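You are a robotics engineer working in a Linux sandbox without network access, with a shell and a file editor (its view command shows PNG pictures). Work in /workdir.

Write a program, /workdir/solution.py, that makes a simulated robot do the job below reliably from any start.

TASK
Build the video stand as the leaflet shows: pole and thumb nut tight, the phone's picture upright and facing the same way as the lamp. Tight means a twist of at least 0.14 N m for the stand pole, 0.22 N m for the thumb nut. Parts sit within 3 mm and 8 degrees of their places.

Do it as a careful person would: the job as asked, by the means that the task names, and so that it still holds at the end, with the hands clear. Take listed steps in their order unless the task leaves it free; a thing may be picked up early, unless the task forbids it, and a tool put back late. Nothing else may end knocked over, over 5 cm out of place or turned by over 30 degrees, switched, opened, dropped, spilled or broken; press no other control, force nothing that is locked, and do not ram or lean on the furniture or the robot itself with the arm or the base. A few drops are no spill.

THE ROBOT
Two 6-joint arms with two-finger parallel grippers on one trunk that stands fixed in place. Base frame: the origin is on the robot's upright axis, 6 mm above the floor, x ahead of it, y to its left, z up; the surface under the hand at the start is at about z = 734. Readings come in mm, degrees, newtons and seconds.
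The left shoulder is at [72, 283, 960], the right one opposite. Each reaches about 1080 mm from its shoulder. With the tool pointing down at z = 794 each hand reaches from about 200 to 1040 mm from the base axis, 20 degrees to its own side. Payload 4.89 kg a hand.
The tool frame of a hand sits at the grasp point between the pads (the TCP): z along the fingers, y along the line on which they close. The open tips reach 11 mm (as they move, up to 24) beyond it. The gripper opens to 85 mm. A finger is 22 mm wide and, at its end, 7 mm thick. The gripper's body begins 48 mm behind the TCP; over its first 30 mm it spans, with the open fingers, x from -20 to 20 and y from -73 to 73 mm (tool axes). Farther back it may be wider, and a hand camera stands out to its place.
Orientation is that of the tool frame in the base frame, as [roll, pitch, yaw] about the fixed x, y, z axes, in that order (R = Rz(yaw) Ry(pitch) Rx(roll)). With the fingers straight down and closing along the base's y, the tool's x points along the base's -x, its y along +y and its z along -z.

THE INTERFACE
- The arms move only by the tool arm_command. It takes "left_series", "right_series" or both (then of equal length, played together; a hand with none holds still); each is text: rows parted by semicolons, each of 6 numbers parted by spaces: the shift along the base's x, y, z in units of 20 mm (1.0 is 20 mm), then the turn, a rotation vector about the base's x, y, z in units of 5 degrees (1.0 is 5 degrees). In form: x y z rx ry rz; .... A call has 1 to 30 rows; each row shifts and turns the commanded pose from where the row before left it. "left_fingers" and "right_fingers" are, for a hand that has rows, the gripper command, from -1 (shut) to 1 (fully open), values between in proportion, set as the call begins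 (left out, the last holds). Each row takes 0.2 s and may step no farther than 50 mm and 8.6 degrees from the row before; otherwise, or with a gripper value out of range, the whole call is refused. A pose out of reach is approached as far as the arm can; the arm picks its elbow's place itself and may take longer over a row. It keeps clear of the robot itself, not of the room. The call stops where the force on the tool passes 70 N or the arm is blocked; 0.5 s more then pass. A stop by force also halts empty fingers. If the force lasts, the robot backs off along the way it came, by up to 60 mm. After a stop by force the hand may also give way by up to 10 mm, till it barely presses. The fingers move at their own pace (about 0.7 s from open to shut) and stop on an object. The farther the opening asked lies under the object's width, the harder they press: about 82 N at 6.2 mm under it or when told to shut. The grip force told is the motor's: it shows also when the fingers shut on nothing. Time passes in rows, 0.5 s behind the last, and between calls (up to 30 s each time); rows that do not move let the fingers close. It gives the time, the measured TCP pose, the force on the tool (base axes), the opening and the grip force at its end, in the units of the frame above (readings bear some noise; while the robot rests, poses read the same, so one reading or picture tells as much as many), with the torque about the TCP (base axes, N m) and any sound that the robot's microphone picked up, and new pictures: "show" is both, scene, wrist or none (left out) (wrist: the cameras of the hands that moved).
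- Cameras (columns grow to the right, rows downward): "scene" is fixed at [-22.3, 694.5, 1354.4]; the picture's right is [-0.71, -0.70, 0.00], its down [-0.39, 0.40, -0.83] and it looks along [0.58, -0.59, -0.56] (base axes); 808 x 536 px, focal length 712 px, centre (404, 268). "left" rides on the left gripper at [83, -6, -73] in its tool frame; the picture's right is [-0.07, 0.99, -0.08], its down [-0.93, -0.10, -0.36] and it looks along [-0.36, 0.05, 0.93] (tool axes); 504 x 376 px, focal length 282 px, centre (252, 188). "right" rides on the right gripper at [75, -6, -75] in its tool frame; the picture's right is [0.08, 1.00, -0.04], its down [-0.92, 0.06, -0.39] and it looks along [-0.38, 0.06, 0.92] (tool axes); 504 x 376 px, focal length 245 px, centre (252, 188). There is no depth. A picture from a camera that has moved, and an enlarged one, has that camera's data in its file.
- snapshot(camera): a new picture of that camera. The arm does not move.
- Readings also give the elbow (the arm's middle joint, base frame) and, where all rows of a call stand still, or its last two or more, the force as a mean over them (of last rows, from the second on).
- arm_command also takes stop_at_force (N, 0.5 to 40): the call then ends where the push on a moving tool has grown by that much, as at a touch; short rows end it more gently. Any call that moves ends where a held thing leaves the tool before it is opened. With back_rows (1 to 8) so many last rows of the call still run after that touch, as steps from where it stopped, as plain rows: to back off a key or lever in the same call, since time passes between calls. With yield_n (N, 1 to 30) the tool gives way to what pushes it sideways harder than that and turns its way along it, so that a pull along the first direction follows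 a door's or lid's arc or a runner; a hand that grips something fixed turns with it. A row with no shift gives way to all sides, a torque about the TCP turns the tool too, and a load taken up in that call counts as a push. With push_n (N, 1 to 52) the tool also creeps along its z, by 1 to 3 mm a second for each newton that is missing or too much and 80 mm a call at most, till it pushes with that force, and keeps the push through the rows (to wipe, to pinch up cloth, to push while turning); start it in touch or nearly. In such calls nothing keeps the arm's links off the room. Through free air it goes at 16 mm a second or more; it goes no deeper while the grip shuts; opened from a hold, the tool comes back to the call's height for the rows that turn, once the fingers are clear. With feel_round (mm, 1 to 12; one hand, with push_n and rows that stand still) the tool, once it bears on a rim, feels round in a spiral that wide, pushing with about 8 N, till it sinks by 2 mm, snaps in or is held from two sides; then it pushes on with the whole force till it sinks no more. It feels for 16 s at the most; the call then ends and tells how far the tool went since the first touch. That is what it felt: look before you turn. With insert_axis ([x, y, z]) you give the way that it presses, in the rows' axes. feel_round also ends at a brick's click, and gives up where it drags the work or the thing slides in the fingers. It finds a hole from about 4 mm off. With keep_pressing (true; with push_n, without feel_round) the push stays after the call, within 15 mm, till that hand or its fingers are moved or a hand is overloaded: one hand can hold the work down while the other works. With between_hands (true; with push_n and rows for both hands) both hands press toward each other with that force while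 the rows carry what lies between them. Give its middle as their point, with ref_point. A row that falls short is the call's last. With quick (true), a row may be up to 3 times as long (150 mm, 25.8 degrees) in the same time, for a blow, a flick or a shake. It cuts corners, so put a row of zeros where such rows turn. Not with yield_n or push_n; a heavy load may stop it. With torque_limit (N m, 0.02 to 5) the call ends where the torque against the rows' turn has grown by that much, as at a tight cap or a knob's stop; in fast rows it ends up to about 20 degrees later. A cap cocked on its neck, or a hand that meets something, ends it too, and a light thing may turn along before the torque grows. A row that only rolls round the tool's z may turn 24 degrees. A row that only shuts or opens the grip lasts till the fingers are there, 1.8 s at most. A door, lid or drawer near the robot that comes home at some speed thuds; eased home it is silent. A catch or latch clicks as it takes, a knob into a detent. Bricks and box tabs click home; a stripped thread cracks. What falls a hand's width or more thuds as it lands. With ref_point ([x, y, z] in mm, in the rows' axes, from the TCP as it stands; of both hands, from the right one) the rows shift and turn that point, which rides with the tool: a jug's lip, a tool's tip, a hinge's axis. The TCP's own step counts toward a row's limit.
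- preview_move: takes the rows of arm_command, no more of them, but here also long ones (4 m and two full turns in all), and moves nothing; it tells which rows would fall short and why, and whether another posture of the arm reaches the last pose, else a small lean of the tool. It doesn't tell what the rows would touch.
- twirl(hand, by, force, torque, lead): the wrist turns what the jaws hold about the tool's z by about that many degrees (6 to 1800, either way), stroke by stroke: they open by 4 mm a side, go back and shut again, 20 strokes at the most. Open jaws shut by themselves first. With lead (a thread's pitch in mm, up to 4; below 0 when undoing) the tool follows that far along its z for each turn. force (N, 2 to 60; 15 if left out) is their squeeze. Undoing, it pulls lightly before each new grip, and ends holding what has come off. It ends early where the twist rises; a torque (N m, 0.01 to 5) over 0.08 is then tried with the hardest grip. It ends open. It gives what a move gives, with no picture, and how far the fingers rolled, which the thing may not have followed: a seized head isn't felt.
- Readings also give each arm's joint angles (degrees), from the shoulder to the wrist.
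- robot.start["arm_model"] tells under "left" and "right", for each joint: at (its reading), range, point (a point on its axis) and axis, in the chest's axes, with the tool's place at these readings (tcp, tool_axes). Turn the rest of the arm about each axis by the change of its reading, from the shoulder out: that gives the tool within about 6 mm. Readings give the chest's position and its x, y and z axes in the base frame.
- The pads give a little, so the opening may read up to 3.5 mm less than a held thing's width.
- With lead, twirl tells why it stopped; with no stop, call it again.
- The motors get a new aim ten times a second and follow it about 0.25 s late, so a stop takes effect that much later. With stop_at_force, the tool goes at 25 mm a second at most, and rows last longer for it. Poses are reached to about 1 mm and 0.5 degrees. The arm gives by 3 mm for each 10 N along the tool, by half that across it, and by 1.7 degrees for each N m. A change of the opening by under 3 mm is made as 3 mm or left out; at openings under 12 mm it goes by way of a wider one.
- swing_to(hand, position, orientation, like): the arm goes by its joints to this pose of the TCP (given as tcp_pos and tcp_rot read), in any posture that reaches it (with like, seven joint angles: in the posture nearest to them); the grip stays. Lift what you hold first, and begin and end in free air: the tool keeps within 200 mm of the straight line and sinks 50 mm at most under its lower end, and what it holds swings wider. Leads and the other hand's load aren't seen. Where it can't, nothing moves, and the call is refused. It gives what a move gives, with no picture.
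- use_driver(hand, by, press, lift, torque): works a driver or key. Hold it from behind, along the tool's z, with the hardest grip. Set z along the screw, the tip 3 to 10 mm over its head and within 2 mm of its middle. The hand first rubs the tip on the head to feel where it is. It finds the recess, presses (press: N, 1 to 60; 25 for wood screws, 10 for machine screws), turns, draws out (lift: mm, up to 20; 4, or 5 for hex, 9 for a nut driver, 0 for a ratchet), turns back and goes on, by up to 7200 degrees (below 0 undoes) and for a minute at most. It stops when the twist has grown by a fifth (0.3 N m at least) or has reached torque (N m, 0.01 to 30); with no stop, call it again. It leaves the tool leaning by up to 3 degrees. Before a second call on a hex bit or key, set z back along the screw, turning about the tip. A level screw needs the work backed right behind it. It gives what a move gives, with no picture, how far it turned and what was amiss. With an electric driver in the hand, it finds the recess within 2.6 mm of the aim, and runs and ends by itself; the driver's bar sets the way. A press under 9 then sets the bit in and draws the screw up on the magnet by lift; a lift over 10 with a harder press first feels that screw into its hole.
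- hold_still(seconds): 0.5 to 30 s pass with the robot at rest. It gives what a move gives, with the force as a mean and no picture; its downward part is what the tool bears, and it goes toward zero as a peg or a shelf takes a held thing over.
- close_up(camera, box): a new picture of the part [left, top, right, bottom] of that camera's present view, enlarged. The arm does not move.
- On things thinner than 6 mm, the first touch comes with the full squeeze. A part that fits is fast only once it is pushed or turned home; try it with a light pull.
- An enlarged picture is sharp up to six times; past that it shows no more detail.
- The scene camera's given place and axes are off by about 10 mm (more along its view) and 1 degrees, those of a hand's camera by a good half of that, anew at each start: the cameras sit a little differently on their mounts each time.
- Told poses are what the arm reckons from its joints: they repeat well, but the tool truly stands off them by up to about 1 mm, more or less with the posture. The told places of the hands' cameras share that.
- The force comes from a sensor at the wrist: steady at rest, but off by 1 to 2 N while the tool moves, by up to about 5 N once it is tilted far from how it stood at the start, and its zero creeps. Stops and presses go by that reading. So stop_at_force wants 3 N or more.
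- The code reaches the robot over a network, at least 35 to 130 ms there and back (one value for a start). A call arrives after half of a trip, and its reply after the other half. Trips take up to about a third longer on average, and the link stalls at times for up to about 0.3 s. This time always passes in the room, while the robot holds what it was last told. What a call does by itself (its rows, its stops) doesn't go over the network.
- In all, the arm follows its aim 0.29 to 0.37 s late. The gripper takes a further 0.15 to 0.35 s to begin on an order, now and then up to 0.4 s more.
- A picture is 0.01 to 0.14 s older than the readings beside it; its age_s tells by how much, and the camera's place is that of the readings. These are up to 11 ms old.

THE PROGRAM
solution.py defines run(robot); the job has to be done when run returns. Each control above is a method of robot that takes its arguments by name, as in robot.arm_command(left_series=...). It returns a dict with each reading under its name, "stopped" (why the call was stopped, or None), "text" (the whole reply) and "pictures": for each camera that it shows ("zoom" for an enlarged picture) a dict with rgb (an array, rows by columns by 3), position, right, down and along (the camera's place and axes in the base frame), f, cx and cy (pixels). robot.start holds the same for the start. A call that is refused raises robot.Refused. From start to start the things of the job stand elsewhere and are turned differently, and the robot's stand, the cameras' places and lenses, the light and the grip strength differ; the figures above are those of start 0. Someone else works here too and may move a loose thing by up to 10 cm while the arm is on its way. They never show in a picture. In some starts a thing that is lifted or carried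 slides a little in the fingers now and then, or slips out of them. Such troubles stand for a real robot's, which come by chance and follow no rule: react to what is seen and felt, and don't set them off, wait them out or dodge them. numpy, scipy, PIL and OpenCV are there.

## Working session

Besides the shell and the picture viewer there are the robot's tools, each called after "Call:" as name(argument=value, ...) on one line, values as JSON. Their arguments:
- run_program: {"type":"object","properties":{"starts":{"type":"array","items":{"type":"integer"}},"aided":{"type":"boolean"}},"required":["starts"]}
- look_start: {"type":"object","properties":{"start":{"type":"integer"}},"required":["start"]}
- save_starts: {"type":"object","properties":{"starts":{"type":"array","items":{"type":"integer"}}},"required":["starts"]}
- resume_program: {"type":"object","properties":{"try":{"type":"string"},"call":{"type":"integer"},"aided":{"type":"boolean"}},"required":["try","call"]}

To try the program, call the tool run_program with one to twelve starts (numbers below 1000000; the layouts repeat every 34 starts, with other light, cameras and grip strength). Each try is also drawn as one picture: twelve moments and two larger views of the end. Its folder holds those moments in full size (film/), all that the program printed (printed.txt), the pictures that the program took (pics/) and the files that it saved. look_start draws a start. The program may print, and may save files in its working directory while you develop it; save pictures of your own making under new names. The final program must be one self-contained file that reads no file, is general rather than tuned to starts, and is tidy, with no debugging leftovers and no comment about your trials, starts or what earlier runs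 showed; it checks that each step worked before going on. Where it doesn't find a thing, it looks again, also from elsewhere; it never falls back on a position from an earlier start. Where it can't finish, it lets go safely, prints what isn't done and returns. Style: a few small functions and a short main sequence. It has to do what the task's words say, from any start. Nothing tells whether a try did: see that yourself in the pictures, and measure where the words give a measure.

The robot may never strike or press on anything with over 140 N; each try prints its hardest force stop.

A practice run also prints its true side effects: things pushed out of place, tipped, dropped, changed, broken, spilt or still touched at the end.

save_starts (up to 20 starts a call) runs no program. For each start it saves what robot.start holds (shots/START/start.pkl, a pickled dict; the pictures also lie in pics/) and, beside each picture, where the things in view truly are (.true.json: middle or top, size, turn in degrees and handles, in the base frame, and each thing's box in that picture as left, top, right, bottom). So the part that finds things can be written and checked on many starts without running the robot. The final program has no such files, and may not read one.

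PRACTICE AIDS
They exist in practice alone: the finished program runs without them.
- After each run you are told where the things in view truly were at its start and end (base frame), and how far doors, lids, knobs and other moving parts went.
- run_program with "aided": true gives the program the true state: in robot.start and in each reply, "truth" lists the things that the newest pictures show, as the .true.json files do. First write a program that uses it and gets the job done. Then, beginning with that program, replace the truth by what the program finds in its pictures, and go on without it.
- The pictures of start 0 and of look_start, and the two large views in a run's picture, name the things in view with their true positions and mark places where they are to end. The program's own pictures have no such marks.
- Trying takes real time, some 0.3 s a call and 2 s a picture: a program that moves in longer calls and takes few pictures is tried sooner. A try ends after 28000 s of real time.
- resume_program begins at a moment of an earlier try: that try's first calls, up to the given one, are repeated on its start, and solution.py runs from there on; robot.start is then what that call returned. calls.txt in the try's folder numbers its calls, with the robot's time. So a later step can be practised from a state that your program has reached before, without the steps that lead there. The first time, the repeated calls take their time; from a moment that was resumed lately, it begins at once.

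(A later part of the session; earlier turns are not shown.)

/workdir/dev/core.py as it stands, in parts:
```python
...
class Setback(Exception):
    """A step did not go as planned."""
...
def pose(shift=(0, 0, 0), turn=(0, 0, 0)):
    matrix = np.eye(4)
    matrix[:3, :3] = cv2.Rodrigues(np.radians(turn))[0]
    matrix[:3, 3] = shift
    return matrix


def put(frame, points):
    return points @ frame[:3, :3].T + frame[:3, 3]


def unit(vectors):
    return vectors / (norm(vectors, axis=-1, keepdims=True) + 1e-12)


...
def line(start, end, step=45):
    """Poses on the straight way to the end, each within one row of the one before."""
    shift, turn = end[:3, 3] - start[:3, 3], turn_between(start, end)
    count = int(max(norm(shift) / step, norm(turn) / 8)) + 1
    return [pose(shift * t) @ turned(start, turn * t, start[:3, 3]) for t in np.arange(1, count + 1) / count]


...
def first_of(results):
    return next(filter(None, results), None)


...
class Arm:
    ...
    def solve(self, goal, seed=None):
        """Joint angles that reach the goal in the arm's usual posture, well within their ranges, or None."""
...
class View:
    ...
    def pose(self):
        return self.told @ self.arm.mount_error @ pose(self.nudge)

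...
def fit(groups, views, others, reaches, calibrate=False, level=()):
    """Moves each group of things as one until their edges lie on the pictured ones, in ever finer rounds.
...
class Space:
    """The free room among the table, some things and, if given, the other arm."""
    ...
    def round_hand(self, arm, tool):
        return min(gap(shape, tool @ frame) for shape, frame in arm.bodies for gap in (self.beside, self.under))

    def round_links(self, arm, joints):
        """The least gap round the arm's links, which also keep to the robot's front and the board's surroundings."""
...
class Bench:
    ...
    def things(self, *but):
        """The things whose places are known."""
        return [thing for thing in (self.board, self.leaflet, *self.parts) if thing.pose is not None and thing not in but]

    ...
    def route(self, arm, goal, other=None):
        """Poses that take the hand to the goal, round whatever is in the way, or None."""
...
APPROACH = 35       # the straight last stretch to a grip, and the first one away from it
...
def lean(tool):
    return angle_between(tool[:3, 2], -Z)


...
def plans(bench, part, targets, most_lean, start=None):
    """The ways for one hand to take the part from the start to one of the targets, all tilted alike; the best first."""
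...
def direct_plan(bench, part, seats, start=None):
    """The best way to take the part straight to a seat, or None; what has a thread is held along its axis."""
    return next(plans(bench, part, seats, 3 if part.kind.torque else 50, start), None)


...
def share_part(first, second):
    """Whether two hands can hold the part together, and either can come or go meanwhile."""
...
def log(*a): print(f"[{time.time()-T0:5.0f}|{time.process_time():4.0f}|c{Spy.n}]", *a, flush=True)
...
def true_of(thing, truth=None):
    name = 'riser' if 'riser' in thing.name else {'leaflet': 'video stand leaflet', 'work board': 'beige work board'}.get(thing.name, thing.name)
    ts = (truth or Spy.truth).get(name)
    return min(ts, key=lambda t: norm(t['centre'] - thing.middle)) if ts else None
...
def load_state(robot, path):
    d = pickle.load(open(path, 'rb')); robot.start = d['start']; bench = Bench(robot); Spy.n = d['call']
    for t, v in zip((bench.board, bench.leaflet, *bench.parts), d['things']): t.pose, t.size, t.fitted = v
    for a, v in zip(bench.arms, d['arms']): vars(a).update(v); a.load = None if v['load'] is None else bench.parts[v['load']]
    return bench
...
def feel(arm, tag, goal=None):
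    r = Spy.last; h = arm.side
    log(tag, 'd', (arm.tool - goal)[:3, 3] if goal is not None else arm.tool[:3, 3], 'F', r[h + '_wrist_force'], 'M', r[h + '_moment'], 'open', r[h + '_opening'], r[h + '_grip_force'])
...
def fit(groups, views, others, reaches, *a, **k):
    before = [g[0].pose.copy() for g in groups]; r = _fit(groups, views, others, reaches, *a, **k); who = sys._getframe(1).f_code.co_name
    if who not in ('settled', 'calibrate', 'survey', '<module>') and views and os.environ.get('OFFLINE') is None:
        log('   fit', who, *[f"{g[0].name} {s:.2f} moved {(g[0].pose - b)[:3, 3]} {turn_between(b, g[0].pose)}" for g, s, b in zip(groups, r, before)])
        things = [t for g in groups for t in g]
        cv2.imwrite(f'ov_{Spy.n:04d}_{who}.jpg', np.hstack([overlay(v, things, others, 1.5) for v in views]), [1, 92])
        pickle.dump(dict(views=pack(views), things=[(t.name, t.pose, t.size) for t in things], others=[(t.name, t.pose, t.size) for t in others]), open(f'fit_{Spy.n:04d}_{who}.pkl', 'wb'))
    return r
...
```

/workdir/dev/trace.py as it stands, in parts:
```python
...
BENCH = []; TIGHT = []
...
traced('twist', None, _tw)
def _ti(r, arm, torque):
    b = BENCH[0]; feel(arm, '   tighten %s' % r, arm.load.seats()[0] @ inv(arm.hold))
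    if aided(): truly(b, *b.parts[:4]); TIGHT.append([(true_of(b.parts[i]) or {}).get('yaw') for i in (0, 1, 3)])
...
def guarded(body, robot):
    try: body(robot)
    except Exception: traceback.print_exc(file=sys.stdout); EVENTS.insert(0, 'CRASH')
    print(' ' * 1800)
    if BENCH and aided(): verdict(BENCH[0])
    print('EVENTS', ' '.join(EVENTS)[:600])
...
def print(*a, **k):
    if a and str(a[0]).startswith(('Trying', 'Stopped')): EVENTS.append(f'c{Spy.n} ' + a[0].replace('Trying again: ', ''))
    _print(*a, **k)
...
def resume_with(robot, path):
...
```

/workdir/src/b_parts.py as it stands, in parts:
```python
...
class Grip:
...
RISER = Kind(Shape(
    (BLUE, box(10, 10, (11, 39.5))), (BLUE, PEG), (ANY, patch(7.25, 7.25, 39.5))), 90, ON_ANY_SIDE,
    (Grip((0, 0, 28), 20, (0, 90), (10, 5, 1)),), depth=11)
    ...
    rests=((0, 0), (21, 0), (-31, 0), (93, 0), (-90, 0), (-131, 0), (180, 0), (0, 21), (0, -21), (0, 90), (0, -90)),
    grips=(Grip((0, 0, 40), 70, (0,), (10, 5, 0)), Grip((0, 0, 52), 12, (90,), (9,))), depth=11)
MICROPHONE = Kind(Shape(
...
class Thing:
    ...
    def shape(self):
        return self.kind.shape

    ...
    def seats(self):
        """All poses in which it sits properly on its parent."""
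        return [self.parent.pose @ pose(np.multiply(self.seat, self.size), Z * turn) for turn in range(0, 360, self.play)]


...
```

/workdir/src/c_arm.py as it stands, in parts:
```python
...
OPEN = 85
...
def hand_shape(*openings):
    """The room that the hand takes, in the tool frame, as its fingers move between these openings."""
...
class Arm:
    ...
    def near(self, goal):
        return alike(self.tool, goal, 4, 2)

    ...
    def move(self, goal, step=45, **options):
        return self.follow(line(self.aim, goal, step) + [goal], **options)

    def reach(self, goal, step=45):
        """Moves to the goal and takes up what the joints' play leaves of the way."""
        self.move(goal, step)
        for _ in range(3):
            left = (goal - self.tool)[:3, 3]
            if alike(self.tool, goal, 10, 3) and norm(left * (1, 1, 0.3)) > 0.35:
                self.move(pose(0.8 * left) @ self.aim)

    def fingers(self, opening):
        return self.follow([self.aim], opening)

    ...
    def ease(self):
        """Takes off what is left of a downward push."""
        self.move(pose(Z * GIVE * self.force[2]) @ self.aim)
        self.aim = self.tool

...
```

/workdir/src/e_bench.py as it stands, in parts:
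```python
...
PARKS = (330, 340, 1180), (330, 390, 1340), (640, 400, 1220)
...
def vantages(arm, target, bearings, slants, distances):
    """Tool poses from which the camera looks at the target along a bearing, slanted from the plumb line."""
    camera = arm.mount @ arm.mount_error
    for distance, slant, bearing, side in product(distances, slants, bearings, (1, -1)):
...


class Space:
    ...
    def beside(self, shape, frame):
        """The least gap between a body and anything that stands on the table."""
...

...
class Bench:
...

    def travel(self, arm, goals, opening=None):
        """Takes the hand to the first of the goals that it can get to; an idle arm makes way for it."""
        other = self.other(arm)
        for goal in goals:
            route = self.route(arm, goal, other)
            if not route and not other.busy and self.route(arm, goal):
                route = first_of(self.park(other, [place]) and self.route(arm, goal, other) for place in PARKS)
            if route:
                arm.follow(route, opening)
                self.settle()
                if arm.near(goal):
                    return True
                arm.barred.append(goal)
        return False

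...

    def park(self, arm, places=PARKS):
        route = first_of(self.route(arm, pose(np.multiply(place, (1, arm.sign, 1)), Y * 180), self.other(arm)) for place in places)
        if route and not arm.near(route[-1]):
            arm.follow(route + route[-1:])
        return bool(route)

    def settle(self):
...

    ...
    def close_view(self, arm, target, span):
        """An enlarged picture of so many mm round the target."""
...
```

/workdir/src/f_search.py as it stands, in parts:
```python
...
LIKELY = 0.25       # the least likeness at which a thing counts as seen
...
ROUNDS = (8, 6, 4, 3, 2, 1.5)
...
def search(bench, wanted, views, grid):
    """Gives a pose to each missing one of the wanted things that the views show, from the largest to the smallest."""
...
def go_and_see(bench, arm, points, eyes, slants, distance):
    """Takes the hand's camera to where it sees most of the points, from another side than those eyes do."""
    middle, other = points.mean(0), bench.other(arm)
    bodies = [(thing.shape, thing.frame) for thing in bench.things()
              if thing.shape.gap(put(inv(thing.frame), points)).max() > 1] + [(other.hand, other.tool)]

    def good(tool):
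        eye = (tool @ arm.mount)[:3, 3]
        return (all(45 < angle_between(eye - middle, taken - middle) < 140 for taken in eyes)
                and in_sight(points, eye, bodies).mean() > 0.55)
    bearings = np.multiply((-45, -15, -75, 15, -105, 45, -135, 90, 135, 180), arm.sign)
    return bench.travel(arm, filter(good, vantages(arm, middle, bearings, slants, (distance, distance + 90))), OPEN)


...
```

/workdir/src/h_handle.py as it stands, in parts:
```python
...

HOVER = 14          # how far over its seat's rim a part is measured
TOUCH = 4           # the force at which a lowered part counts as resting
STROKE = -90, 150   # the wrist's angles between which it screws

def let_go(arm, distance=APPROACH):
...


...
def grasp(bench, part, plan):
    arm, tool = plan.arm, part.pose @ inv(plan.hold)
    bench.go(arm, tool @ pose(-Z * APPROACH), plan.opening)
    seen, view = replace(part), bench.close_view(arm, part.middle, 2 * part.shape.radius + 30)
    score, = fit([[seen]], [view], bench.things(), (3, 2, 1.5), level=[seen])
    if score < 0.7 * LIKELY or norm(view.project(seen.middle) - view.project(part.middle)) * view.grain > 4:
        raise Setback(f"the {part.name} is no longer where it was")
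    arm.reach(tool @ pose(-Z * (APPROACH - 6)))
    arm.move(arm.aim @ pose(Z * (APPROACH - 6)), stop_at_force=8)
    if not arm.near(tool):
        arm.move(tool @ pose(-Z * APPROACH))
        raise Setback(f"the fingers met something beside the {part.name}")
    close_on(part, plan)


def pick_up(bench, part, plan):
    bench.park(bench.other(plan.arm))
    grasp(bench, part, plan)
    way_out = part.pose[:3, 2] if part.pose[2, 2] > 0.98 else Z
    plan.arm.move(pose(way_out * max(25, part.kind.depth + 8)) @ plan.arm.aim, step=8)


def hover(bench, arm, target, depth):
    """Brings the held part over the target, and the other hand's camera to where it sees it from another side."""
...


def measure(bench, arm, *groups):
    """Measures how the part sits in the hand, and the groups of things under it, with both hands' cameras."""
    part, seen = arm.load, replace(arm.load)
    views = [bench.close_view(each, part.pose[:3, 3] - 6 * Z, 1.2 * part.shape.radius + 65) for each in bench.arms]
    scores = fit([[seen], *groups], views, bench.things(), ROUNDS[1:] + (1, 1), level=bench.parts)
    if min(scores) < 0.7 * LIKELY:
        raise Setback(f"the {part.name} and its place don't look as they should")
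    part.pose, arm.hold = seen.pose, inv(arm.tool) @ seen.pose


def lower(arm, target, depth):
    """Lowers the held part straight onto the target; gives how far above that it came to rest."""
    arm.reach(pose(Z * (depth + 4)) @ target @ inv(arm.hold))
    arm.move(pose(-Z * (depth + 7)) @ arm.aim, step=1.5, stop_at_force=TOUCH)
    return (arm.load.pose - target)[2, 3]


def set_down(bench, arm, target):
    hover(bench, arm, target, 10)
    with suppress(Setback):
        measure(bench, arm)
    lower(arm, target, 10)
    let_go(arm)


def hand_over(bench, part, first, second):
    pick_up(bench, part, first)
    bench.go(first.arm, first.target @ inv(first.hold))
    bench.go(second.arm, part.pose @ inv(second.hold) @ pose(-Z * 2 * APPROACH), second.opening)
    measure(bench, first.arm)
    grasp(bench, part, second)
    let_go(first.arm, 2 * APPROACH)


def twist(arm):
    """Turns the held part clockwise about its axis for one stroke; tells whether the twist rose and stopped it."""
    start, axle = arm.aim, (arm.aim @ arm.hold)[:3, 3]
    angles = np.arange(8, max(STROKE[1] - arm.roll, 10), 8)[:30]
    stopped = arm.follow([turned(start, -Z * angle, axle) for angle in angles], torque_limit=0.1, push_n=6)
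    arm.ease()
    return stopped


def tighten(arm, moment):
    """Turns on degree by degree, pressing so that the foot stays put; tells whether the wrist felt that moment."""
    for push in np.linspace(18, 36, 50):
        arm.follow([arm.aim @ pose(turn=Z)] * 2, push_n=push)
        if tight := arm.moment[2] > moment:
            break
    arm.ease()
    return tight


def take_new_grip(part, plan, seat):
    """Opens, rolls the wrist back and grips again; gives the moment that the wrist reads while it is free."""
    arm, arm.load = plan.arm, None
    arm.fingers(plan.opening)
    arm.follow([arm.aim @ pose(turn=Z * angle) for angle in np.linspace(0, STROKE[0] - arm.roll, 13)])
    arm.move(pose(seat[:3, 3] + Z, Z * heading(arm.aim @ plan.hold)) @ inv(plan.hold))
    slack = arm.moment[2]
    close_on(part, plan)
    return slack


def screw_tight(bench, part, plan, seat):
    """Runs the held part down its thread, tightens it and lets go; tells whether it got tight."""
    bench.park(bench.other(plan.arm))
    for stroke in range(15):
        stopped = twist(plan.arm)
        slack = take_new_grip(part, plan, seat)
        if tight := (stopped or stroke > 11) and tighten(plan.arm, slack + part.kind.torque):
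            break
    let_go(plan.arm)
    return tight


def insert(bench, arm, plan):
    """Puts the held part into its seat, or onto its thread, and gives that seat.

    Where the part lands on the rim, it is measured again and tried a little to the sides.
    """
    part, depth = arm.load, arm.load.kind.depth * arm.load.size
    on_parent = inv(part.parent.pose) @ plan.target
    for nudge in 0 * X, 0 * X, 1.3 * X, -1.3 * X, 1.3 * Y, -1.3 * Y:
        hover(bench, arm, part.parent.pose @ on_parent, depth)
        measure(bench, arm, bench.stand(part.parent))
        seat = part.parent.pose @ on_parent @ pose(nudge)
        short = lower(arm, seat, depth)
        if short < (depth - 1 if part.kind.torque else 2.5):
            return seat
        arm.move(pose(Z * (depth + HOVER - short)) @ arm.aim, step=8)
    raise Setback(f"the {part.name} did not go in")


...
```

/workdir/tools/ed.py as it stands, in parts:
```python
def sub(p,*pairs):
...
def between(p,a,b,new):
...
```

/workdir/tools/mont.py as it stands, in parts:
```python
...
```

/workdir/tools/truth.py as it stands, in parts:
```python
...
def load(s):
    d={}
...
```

```bash
cd /workdir && python - <<'E'
import cv2,numpy as np
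ims=[cv2.imread(f) for f in ['runs/023_start4/ov_0823_measure.jpg','runs/023_start9/ov_0238_measure.jpg']]
cv2.imwrite('view/a.png',cv2.resize(np.vstack(ims),None,fx=.8,fy=.8,interpolation=cv2.INTER_AREA))
E
grep -h TRUE runs/023_start{0,2,4,9}/printed.txt | sed 's/t0 \[[0-9., ]*\]//g' | cut -c12-230; cat dev/off.py; free -m; grep -h 'fit measure' runs/023_*/printed.txt | python -c "
import sys,re
for l in sys.stdin:
    m=re.search(r'measure (.*?) ([0-9.]+) moved \[(.*?)\] \[(.*?)\]',l); d=[float(x) for x in m[3].split()]; r=[float(x) for x in m[4].split()]
    if max(map(abs,d))>2.2 or max(map(abs,r[:2]))>2.5 or float(m[2])<.35: print(m[1],m[2],d,r)
"
```

```text
|c221]    TRUE d foot [534.0, 113.0, 760.0] y-17.0 ; d pole [534.0, 113.0, 803.0] y-13.0 ; ss bar [389.0, 65.0, 752.0] y72.0 ; mb nut [315.0, 320.0, 754.0] y-149.0 ;
|c365]    TRUE d foot [534.0, 112.0, 760.0] y-17.0 ; d pole [534.0, 112.0, 803.0] y-14.0 ; ss bar [515.0, 106.0, 827.0] y-73.0 ; mb nut [534.0, 112.0, 841.0] y-161.0 ;
|c183]    TRUE d foot [506.0, 11.0, 757.0] y-79.0 ; d pole [506.0, 11.0, 800.0] y0.0 ; ss bar [393.0, 8.0, 750.0] y92.0 ; mb nut [491.0, 174.0, 752.0] y6.0 ;
|c345]    TRUE d foot [503.0, 6.0, 757.0] y-115.0 ; d pole [503.0, 6.0, 800.0] y-35.0 ; ss bar [501.0, 26.0, 824.0] y-171.0 ; mb nut [503.0, 6.0, 840.0] y123.0 ;
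|c421]    TRUE d foot [502.0, 7.0, 757.0] y-113.0 ; d pole [502.0, 7.0, 800.0] y-34.0 ; ss bar [498.0, 26.0, 824.0] y-169.0 ; mb nut [502.0, 7.0, 838.0] y123.0 ;
|c467]    TRUE d foot [503.0, 9.0, 757.0] y-105.0 ; d pole [503.0, 9.0, 800.0] y-25.0 ; ss bar [497.0, 28.0, 824.0] y-160.0 ; mb nut [503.0, 9.0, 838.0] y-46.0 ;
|c212]    TRUE d foot [570.0, 35.0, 775.0] y-123.0 ; d pole [570.0, 35.0, 819.0] y-108.0 ; ss bar [427.0, 91.0, 767.0] y97.0 ; mb nut [314.0, 245.0, 769.0] y66.0 ;
|c366]    TRUE d foot [571.0, 35.0, 775.0] y-124.0 ; d pole [571.0, 35.0, 819.0] y-108.0 ; ss bar [554.0, 45.0, 843.0] y-120.0 ; mb nut [571.0, 35.0, 856.0] y70.0 ;
|c425]    TRUE d foot [683.0, 58.0, 770.0] y-175.0 ; d pole [683.0, 58.0, 813.0] y-169.0 ; ss bar [571.0, -31.0, 763.0] y68.0 ; mb nut [785.0, 20.0, 765.0] y17.0 ;
|c574]    TRUE d foot [685.0, 59.0, 770.0] y-176.0 ; d pole [685.0, 59.0, 813.0] y-170.0 ; ss bar [666.0, 53.0, 837.0] y-75.0 ; mb nut [685.0, 59.0, 850.0] y-163.0 ;
import os; os.environ["OFFLINE"]="1"
import sys,glob; sys.path[:0]=['/workdir/dev','/workdir/tools']
import core
from core import *
from mont import mont
from types import SimpleNamespace as NS
def unpack(b,packed):
    out=[]
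    for p in packed:
        arm=b.arms[p['side']=='right']; arm.white=np.ones(3); arm.mount_error=p['mount_error']
        t=p['told']
        v=View(arm,dict(right=t[:3,0],down=t[:3,1],along=t[:3,2],position=t[:3,3],f=p['focal'],cx=p['centre'][0]+.5,cy=p['centre'][1]+.5),cv2.imdecode(p['png'],1),p['grain']*p['focal'],[(hand_shape(o),f) for o,f in p['hands']])
        out.append(v)
    return out
def survey_of(s):
    f=sorted(glob.glob(f'/workdir/runs/*_start{s}/survey.pkl'))[-1]
    d=pickle.load(open(f,'rb')); b=Bench(NS(start=d['start'])); b.board.pose,b.board.size=d['board']
    return b,unpack(b,d['views']),d['truth']
def calibrated(s):
    b,views,truth=survey_of(s); calibrate(b,views); return b,views,truth
HAVE=sorted({int(f.split('start')[1].split('/')[0]) for f in glob.glob('/workdir/runs/01[1-9]_*/survey.pkl')+glob.glob('/workdir/runs/0[2-9]?_*/survey.pkl')+glob.glob('/workdir/runs/[1-9]??_*/survey.pkl')})
def crops(b,views,p,n=5,r=40,zoom=3):
    out=[]
    for v in sorted([v for v in views if v.shows(p[None],[])[0]],key=lambda v:norm(v.eye-p)/v.focal)[:n]:
        im=overlay(v,b.things(),b.things(),zoom); u=v.project(p)*zoom
        out.append(cv2.getRectSubPix(im,(2*r*zoom,2*r*zoom),(float(u[0]),float(u[1]))))
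    return out+[np.zeros((8,8,3),np.uint8)]*(n-len(out))
               total        used        free      shared  buff/cache   available
Mem:            3984         314        3419          13         475        3670
Swap:              0           0           0
demo phone 0.26 [0.5, 2.4, 1.2] [1.9, 0.0, 0.5]
stand pole 0.11 [1.2, -1.3, -0.0] [-2.9, -4.6, 0.2]
stand pole 0.22 [1.0, -1.1, -4.6] [-0.9, -0.9, -0.2]
stand pole 0.34 [-0.8, -0.6, -0.6] [-0.2, -0.1, 1.0]
lamp's riser 0.53 [1.0, 0.0, -4.3] [0.2, -4.6, -0.2]
amber diffuser 0.63 [1.6, 0.9, -2.6] [0.3, -0.7, 0.2]
lamp battery 0.54 [-0.3, 0.4, -3.7] [-0.1, 0.0, -0.4]
demo phone 0.13 [1.9, -0.4, -2.4] [-0.2, -1.2, -0.9]
demo phone 0.11 [-0.0, 2.5, -0.2] [1.9, 0.1, 1.4]
windscreen 0.44 [-1.1, 0.6, -0.0] [1.4, 2.9, 1.0]
stand pole 0.08 [0.6, -3.4, 1.7] [-3.5, -3.7, -0.1]
stand pole 0.09 [3.9, 5.0, 1.8] [8.3, -3.0, 0.5]
stand pole 0.30 [-0.3, -0.1, 0.1] [0.1, -0.2, 0.6]
cross bar 0.42 [0.5, 0.6, -2.4] [-1.9, -1.1, -0.4]
```

View /workdir/view/a.png

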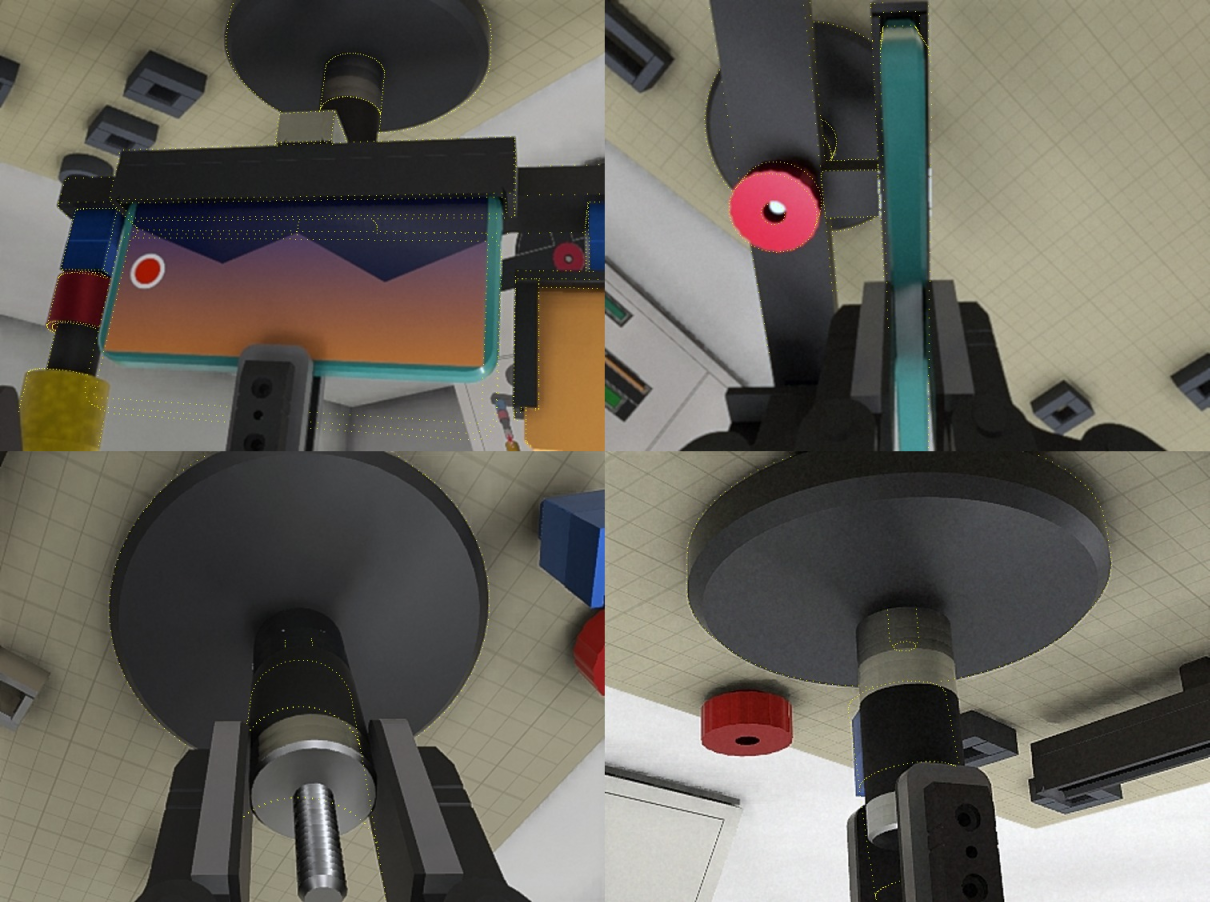

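```bash
cd /workdir && for s in 0 1 2 4 8 9; do cp runs/023_start$s/state_survey.pkl dev/rec/state$s.pkl; done; cp runs/020_start3/state_survey.pkl dev/rec/state3.pkl; cp runs/020_start16/state_survey.pkl dev/rec/state16.pkl; ls runs/023_start4/pics | sed -n '395,420p' | tr '\n' ' '; cat runs/023_start4/pics/$(ls runs/023_start4/pics | grep json | sed -n 200p) | head -c 700; echo; du -sh runs; df -h . | tail -1
cd dev && cat > t7.py <<'E'
from off import *
b=load_state(NS(),'/workdir/runs/023_start4/state_amber_diffuser.pkl')
part=b.parts[10]; plan=direct_plan(b,part,part.seats()); arm=plan.arm; print(plan.cost,arm.side,arm.opening)
goal=part.pose@inv(plan.hold)@pose(-Z*APPROACH)
sp=Space(b,b.things())
for o in (85,plan.opening):
    arm.opening=o; print(o,sp.round_hand(arm,goal),sp.round_links(arm,arm.solve(goal)),bool(b.route(arm,goal)))
b=load_state(NS(),'/workdir/runs/023_start0/state_video_lamp.pkl')
part=b.parts[8]; print(part.pose, b.leaflet.pose, b.parts[2].pose)
tk=list(islice(plans(b,part,[part.pose],50),40)); print([(p.arm.side[0],round(p.cost,1),round(lean(part.pose@inv(p.hold))),round(p.width)) for p in tk])
seat=part.seats()[0]
lv=list(islice(plans(b,part,[seat],20,seat),20)); print([(p.arm.side[0],round(p.cost,1),round(lean(seat@inv(p.hold))),round(p.width)) for p in lv])
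print(sum(share_part(a,c) for a in tk for c in lv))
E
python t7.py
```

```text
1224_zoom.json 1224_zoom.png 1225_zoom.json 1225_zoom.png 122_zoom.json 122_zoom.png 1230_zoom.json 1230_zoom.png 1231_zoom.json 1231_zoom.png 1232_zoom.json 1232_zoom.png 1233_zoom.json 1233_zoom.png 1237_zoom.json 1237_zoom.png 1238_zoom.json 1238_zoom.png 1239_zoom.json 1239_zoom.png 1240_zoom.json 1240_zoom.png 1243_zoom.json 1243_zoom.png 1244_zoom.json 1244_zoom.png {"position": [391.9, 402.3, 919.5], "right": [-0.8974, 0.3523, -0.2656], "down": [0.433, 0.8194, -0.3758], "along": [0.0852, -0.4522, -0.8878], "f": 516.7, "cx": 235.1, "cy": 140.5, "age_s": 0.022}
1.7G	runs
/dev/vda        252G  3.2G   78G   4% /
4.863207004616845 left 84.8
85 -0.9648417947012717 83.24756386934567 False
13 17.076044032072275 83.24756386934567 True
[[  1.    0.    0.3 643.3]
 [  0.3  -0.1  -1.  220. ]
 [ -0.    1.   -0.1 749.7]
 [  0.    0.    0.    1. ]] [[  0.2   0.5  -0.9 725.5]
 [ -1.    0.1  -0.1  98.7]
 [  0.    0.9   0.5 740.3]
 [  0.    0.    0.    1. ]] [[  0.3   1.    0.  533.1]
 [ -1.    0.3   0.  110.4]
 [  0.   -0.    1.  822.3]
 [  0.    0.    0.    1. ]]
[('l', np.float64(17.9), 3, 68), ('l', np.float64(18.6), 3, 68), ('r', np.float64(19.3), 3, 68), ('r', np.float64(19.8), 3, 68)]
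[('l', np.float64(0.0), 0, 68), ('l', np.float64(0.6), 0, 12), ('l', np.float64(0.7), 0, 68), ('l', np.float64(1.0), 15, 68), ('l', np.float64(1.0), 15, 68), ('l', np.float64(1.2), 0, 12), ('l', np.float64(1.4), 0, 68), ('l', np.float64(1.5), 15, 12), ('r', np.float64(1.5), 0, 68), ('l', np.float64(1.6), 15, 12), ('l', np.float64(1.7), 15, 68), ('l', np.float64(1.7), 15, 68), ('l', np.float64(2.1), 15, 12), ('r', np.float64(2.1), 0, 12), ('l', np.float64(2.2), 0, 68), ('r', np.float64(2.2), 0, 68), ('l', np.float64(2.4), 15, 68), ('l', np.float64(2.4), 15, 68), ('l', np.float64(2.5), 15, 12), ('r', np.float64(2.5), 15, 68)]
14
```

View /workdir/runs/023_start0/film/11_1618s.png

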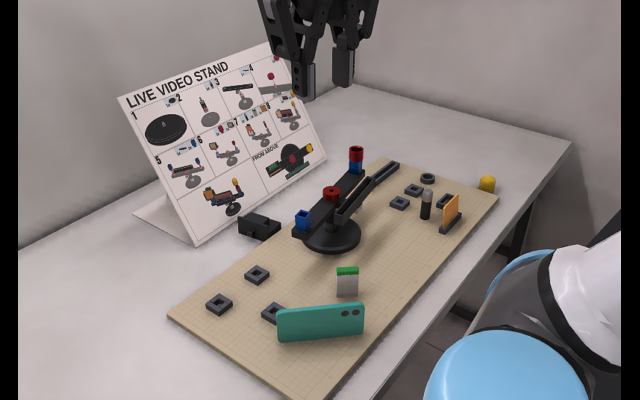

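```bash
cd /workdir && python - <<'E'
import sys; sys.path.insert(0,'tools')
from ed import *
sub('src/b_parts.py',("    grips=(Grip((0, 0, 40), 70, (0,), (10, 5, 0)), Grip((0, 0, 52), 12, (90,), (9,))), depth=11)",
"""    grips=(Grip((0, 0, 40), 70, (0,), (10, 5, 0)), Grip((0, 0, 52), 12, (90,), (9,)),
           *[Grip((x, 0, 35.5), 49, (90,), (8, 4), roll=90) for x in (20, -20)]), depth=11)"""))
p='src/e_bench.py'
between(p,'    def travel(','    def park(','''    def travel(self, arm, goals):
        """Takes the hand to the first of the goals that it can get to; an idle arm makes way for it."""
        other = self.other(arm)
        for goal in goals:
            route = self.route(arm, goal, other)
            if not route and not other.busy and self.route(arm, goal):
                route = first_of(self.park(other, [place]) and self.route(arm, goal, other) for place in PARKS)
            if route:
                arm.follow(route)
                self.settle()
                if arm.near(goal):
                    return True
                arm.barred.append(goal)
        return False

    def go(self, arm, goal):
        if not self.travel(arm, [goal]):
            self.get_clear(arm)
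            if not self.travel(arm, [goal]):
                arm.barred.append(goal)
                raise Setback(f"the {arm.side} hand found no way to its goal")

    def get_clear(self, arm):
        """Feels its way up into free air, sideways first if something is above the hand or its load."""
        space = Space(self, self.things(arm.load), self.other(arm))

        def way(shift):
            return [pose(shift) @ arm.aim, pose(shift + 100 * Z) @ arm.aim]

        def worth(shift):
            rooms = [space.round_hand(arm, tool) for a, b in pairwise([arm.aim, *way(shift)]) for tool in line(a, b, 15)]
            return min(15, *rooms) + np.clip(rooms, 0, 25).mean() / 10 - norm(shift) / 100
        shifts = [put(pose(turn=Z * bearing), X * length) for length in (50, 100, 160) for bearing in range(0, 360, 30)]
        for tool in way(max([0 * X, *shifts], key=worth)):
            if arm.move(tool, step=5, stop_at_force=6):
                break

    def set_fingers(self, arm, opening):
        """Sets the empty hand's opening, rising first where it lacks the room."""
        if abs(opening - arm.opening) > 2:
            if Space(self, self.things(), self.other(arm)).beside(hand_shape(opening), arm.tool) < 2:
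                self.park(arm)
            arm.fingers(opening)

''')
sub('src/f_search.py',("    return bench.travel(arm, filter(good, vantages(arm, middle, bearings, slants, (distance, distance + 90))), OPEN)",
"    bench.set_fingers(arm, OPEN)\n    return bench.travel(arm, filter(good, vantages(arm, middle, bearings, slants, (distance, distance + 90))))"))
sub('src/c_arm.py',('''    def reach(self, goal, step=45):
        """Moves to the goal and takes up what the joints' play leaves of the way."""
        self.move(goal, step)
        for _ in range(3):''','''    def reach(self, goal, **options):
        """Moves to the goal and, unless stopped, takes up what the joints' play leaves of the way."""
        for _ in range(0 if self.move(goal, **options) else 3):'''))
p='src/h_handle.py'
sub(p,("HOVER = 14          # how far over its seat's rim a part is measured","HOVER = 26          # how far over its seat's rim a part is measured; it may have slid down in the fingers"),
("STROKE = ","SNUG = 0.1          # the twist, in N m, that tells that a thread is run down\nSTROKE = "),
("    bench.go(arm, tool @ pose(-Z * APPROACH), plan.opening)","    bench.set_fingers(arm, plan.opening)\n    bench.go(arm, tool @ pose(-Z * APPROACH))"),
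("    bench.go(second.arm, part.pose @ inv(second.hold) @ pose(-Z * 2 * APPROACH), second.opening)","    bench.set_fingers(second.arm, second.opening)\n    bench.go(second.arm, part.pose @ inv(second.hold) @ pose(-Z * 2 * APPROACH))"),
("@ plan.arm.aim, step=8)","@ plan.arm.aim, step=5, stop_at_force=8)"),
("torque_limit=0.1","torque_limit=SNUG"))
between(p,'def measure(','def hand_over(','''def measure(bench, arm, *groups):
    """Measures how the part sits in the hand, and the groups of things under it, with both hands' cameras."""
    part, others = arm.load, bench.things()
    views = [bench.close_view(each, part.pose[:3, 3] - HOVER / 2 * Z, 1.2 * part.shape.radius + 75) for each in bench.arms]
    downhill = unit(arm.tool[:3, 1] * arm.tool[2, 1] - Z)
    slid = {slide: replace(part, pose=pose(downhill * slide) @ part.pose) for slide in range(0, 25, 6)}
    seen = slid[max(slid, key=lambda slide: fit([[slid[slide]]], views, others, ROUNDS[1:])[0] - slide / 500)]
    if min(fit([[seen], *groups], views, others, ROUNDS[1:] + (1, 1), level=bench.parts)) < 0.7 * LIKELY:
        raise Setback(f"the {part.name} and its place don't look as they should")
    part.pose, arm.hold = seen.pose, inv(arm.tool) @ seen.pose


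def lower(arm, target, depth):
    """Lowers the held part straight onto the target; gives how far above that it came to rest."""
    above = pose(Z * (depth + 4)) @ target @ inv(arm.hold)
    arm.reach(above, step=5, stop_at_force=2 * TOUCH)
    if arm.near(above):
        arm.move(pose(-Z * (depth + 7)) @ arm.aim, step=1.5, stop_at_force=TOUCH)
    return (arm.load.pose - target)[2, 3]


def set_down(bench, arm, target):
    part = arm.load
    hover(bench, arm, target, 10)
    with suppress(Setback):
        measure(bench, arm)
    lower(arm, target, 10)
    let_go(arm)
    part.pose = target


''')
between(p,'def tighten(','def take_new_grip(','''def tighten(arm, moment, push):
    """Turns on degree by degree, pressing so that the foot stays put, till the wrist feels that moment.

    Gives the last moment felt before the fingers had slid so far down that they might rub on something else.
    """
    lowest, felt = arm.tool[2, 3] - 3.5, arm.moment[2]
    for _ in range(20):
        arm.follow([arm.aim @ pose(turn=Z)] * 2, push_n=push)
        if arm.tool[2, 3] < lowest or (felt := arm.moment[2]) > moment:
            break
    arm.ease()
    return felt


''')
between(p,'def screw_tight(','def insert(','''def screw_tight(bench, part, plan, seat):
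    """Runs the held part down its thread, tightens it and lets go; tells whether it got tight."""
    arm, torque, felt, slack, push = plan.arm, part.kind.torque, 0, 0, 16
    bench.park(bench.other(arm))
    for grip in range(24):
        if grip:
            slack = take_new_grip(part, plan, seat)
        if felt < 0.7 * SNUG:
            felt = SNUG if twist(arm) or grip > 13 else 0
        else:
            felt, push = tighten(arm, slack + torque, push) - slack, min(push + 3, 30)
        if felt > torque:
            break
    let_go(arm)
    return felt > torque


''')
sub('dev/trace.py',("def _ti(r, arm, torque):","def _ti(r, arm, *a):"),("tighten %s","tighten %.2f"),("' ' * 1800","' ' * 2000"))
E
cat > dev/main_x.py <<'E'
_follow = Arm.follow
def follow(arm, poses, opening=None, **o):
    r = _follow(arm, poses, opening, **o)
    if 'push_n' in o or (opening is not None and opening < 5):
        b = BENCH[0]; feel(arm, '      %s roll %.1f tilt %s' % (o.get('push_n', 'shut'), arm.roll, np.degrees(arm.tool[:2, 2])))
        b.robot.snapshot(camera=arm.side); log('         ', [(true_of(b.parts[i]) or {}).get('yaw') for i in (0, 1, 3)], true_of(b.parts[3])['centre'], true_of(b.parts[0]).get('tilt'))
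    return r
Arm.follow = follow
_i = install
def install(b, p):
    if p.kind is RISER: raise Setback('enough')
    _i(b, p)
def run(robot): resume_with(robot, '/workdir/runs/023_start2/state_thumb_nut.pkl')
E
./build.sh dev trace main_x; grep "STATE thumb" runs/023_start{2,9}/printed.txt
```

```text
runs/023_start2/printed.txt:[ 1096| 173|c224] STATE thumb_nut
runs/023_start9/printed.txt:[ 1343| 241|c471] STATE thumb_nut
```

Call:
resume_program(try="023_start2", call=224, aided=true)

```text
start 2: the program ran to its end; ended at 1100 s after 662 calls; force stops 0; side effects: none; picture: runs/024_start2/film.png
truly, at the start (base frame, mm): stand foot middle [507.0, 12.0, 757.0], turned -72.0 degrees; cross bar middle [392.0, 8.0, 750.0], turned 92.0 degrees; riser middle [539.0, -85.0, 763.0], turned 159.0 degrees; riser middle [638.0, 161.0, 742.0], turned 96.0 degrees; phone cradle middle [658.0, 299.0, 748.0], turned 174.0 degrees; demo phone middle [576.0, -211.0, 775.0], turned 92.0 degrees; video lamp middle [323.0, 399.0, 753.0], turned 29.0 degrees; amber diffuser middle [376.0, -155.0, 771.0], turned -88.0 degrees; lamp battery middle [300.0, -190.0, 760.0], turned -102.0 degrees; microphone holder middle [346.0, -350.0, 749.0], turned 56.0 degrees; microphone middle [558.0, -337.0, 764.0], turned -172.0 degrees; windscreen middle [359.0, -273.0, 762.0]; stand pole middle [539.0, 102.0, 756.0], turned -73.0 degrees; thumb nut middle [490.0, 174.0, 752.0], turned 6.0 degrees; video stand leaflet middle [773.0, 28.0, 865.0], turned -85.0 degrees; beige work board middle [478.0, 10.0, 745.0], turned -88.0 degrees
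truly, at the end (base frame, mm): stand foot middle [513.0, 17.0, 757.0], turned -117.0 degrees; cross bar middle [509.0, 38.0, 824.0], turned -169.0 degrees; riser middle [540.0, -85.0, 763.0], turned 159.0 degrees; riser middle [639.0, 160.0, 742.0], turned 96.0 degrees; phone cradle middle [658.0, 299.0, 748.0], turned 174.0 degrees; demo phone middle [577.0, -211.0, 775.0], turned 92.0 degrees; video lamp middle [323.0, 399.0, 753.0], turned 29.0 degrees; amber diffuser middle [375.0, -155.0, 771.0], turned -88.0 degrees; lamp battery middle [300.0, -190.0, 760.0], turned -102.0 degrees; microphone holder middle [346.0, -350.0, 749.0], turned 56.0 degrees; microphone middle [558.0, -337.0, 764.0], turned -172.0 degrees; windscreen middle [360.0, -273.0, 762.0]; stand pole middle [513.0, 17.0, 800.0], turned -37.0 degrees; thumb nut middle [513.0, 17.0, 838.0], turned -52.0 degrees
                                                                                                                                                                                                                                                                                                                                                                                                                                                                                                                                                                                                                                                                                                                                                                                                                                                                                                                                                                                                                                                                                                                                                                                                                                                                                                                                                                                                                                                                                                                                                            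                                                                                                                                                                                                                                                                                                                                                                                                                                                                            
[ 1415|  11|c886] VERDICT BAD ["lamp's riser", "microphone's riser", 'phone cradle', 'microphone holder', 'video lamp', 'microphone', 'amber diffuser', 'lamp battery', 'windscreen', 'demo phone', 'video lamp yaw', 'demo phone yaw'] | riser 158.1/90 riser 169.3/0 radle 294.3/1 older 330.8/0  lamp 392.4/131 phone 213.0/0 fuser 544.4/7 ttery 597.5/0 creen 209.6/0 phone 516.4/0 yaw -162 yaw -99 turns [-117.0, -37.0, -52.0] were [[-117.0, -37.0, -52.0]]
EVENTS c777 the thumb nut is not fast in its place. c882 Stopped: enough. Not fitted:
```

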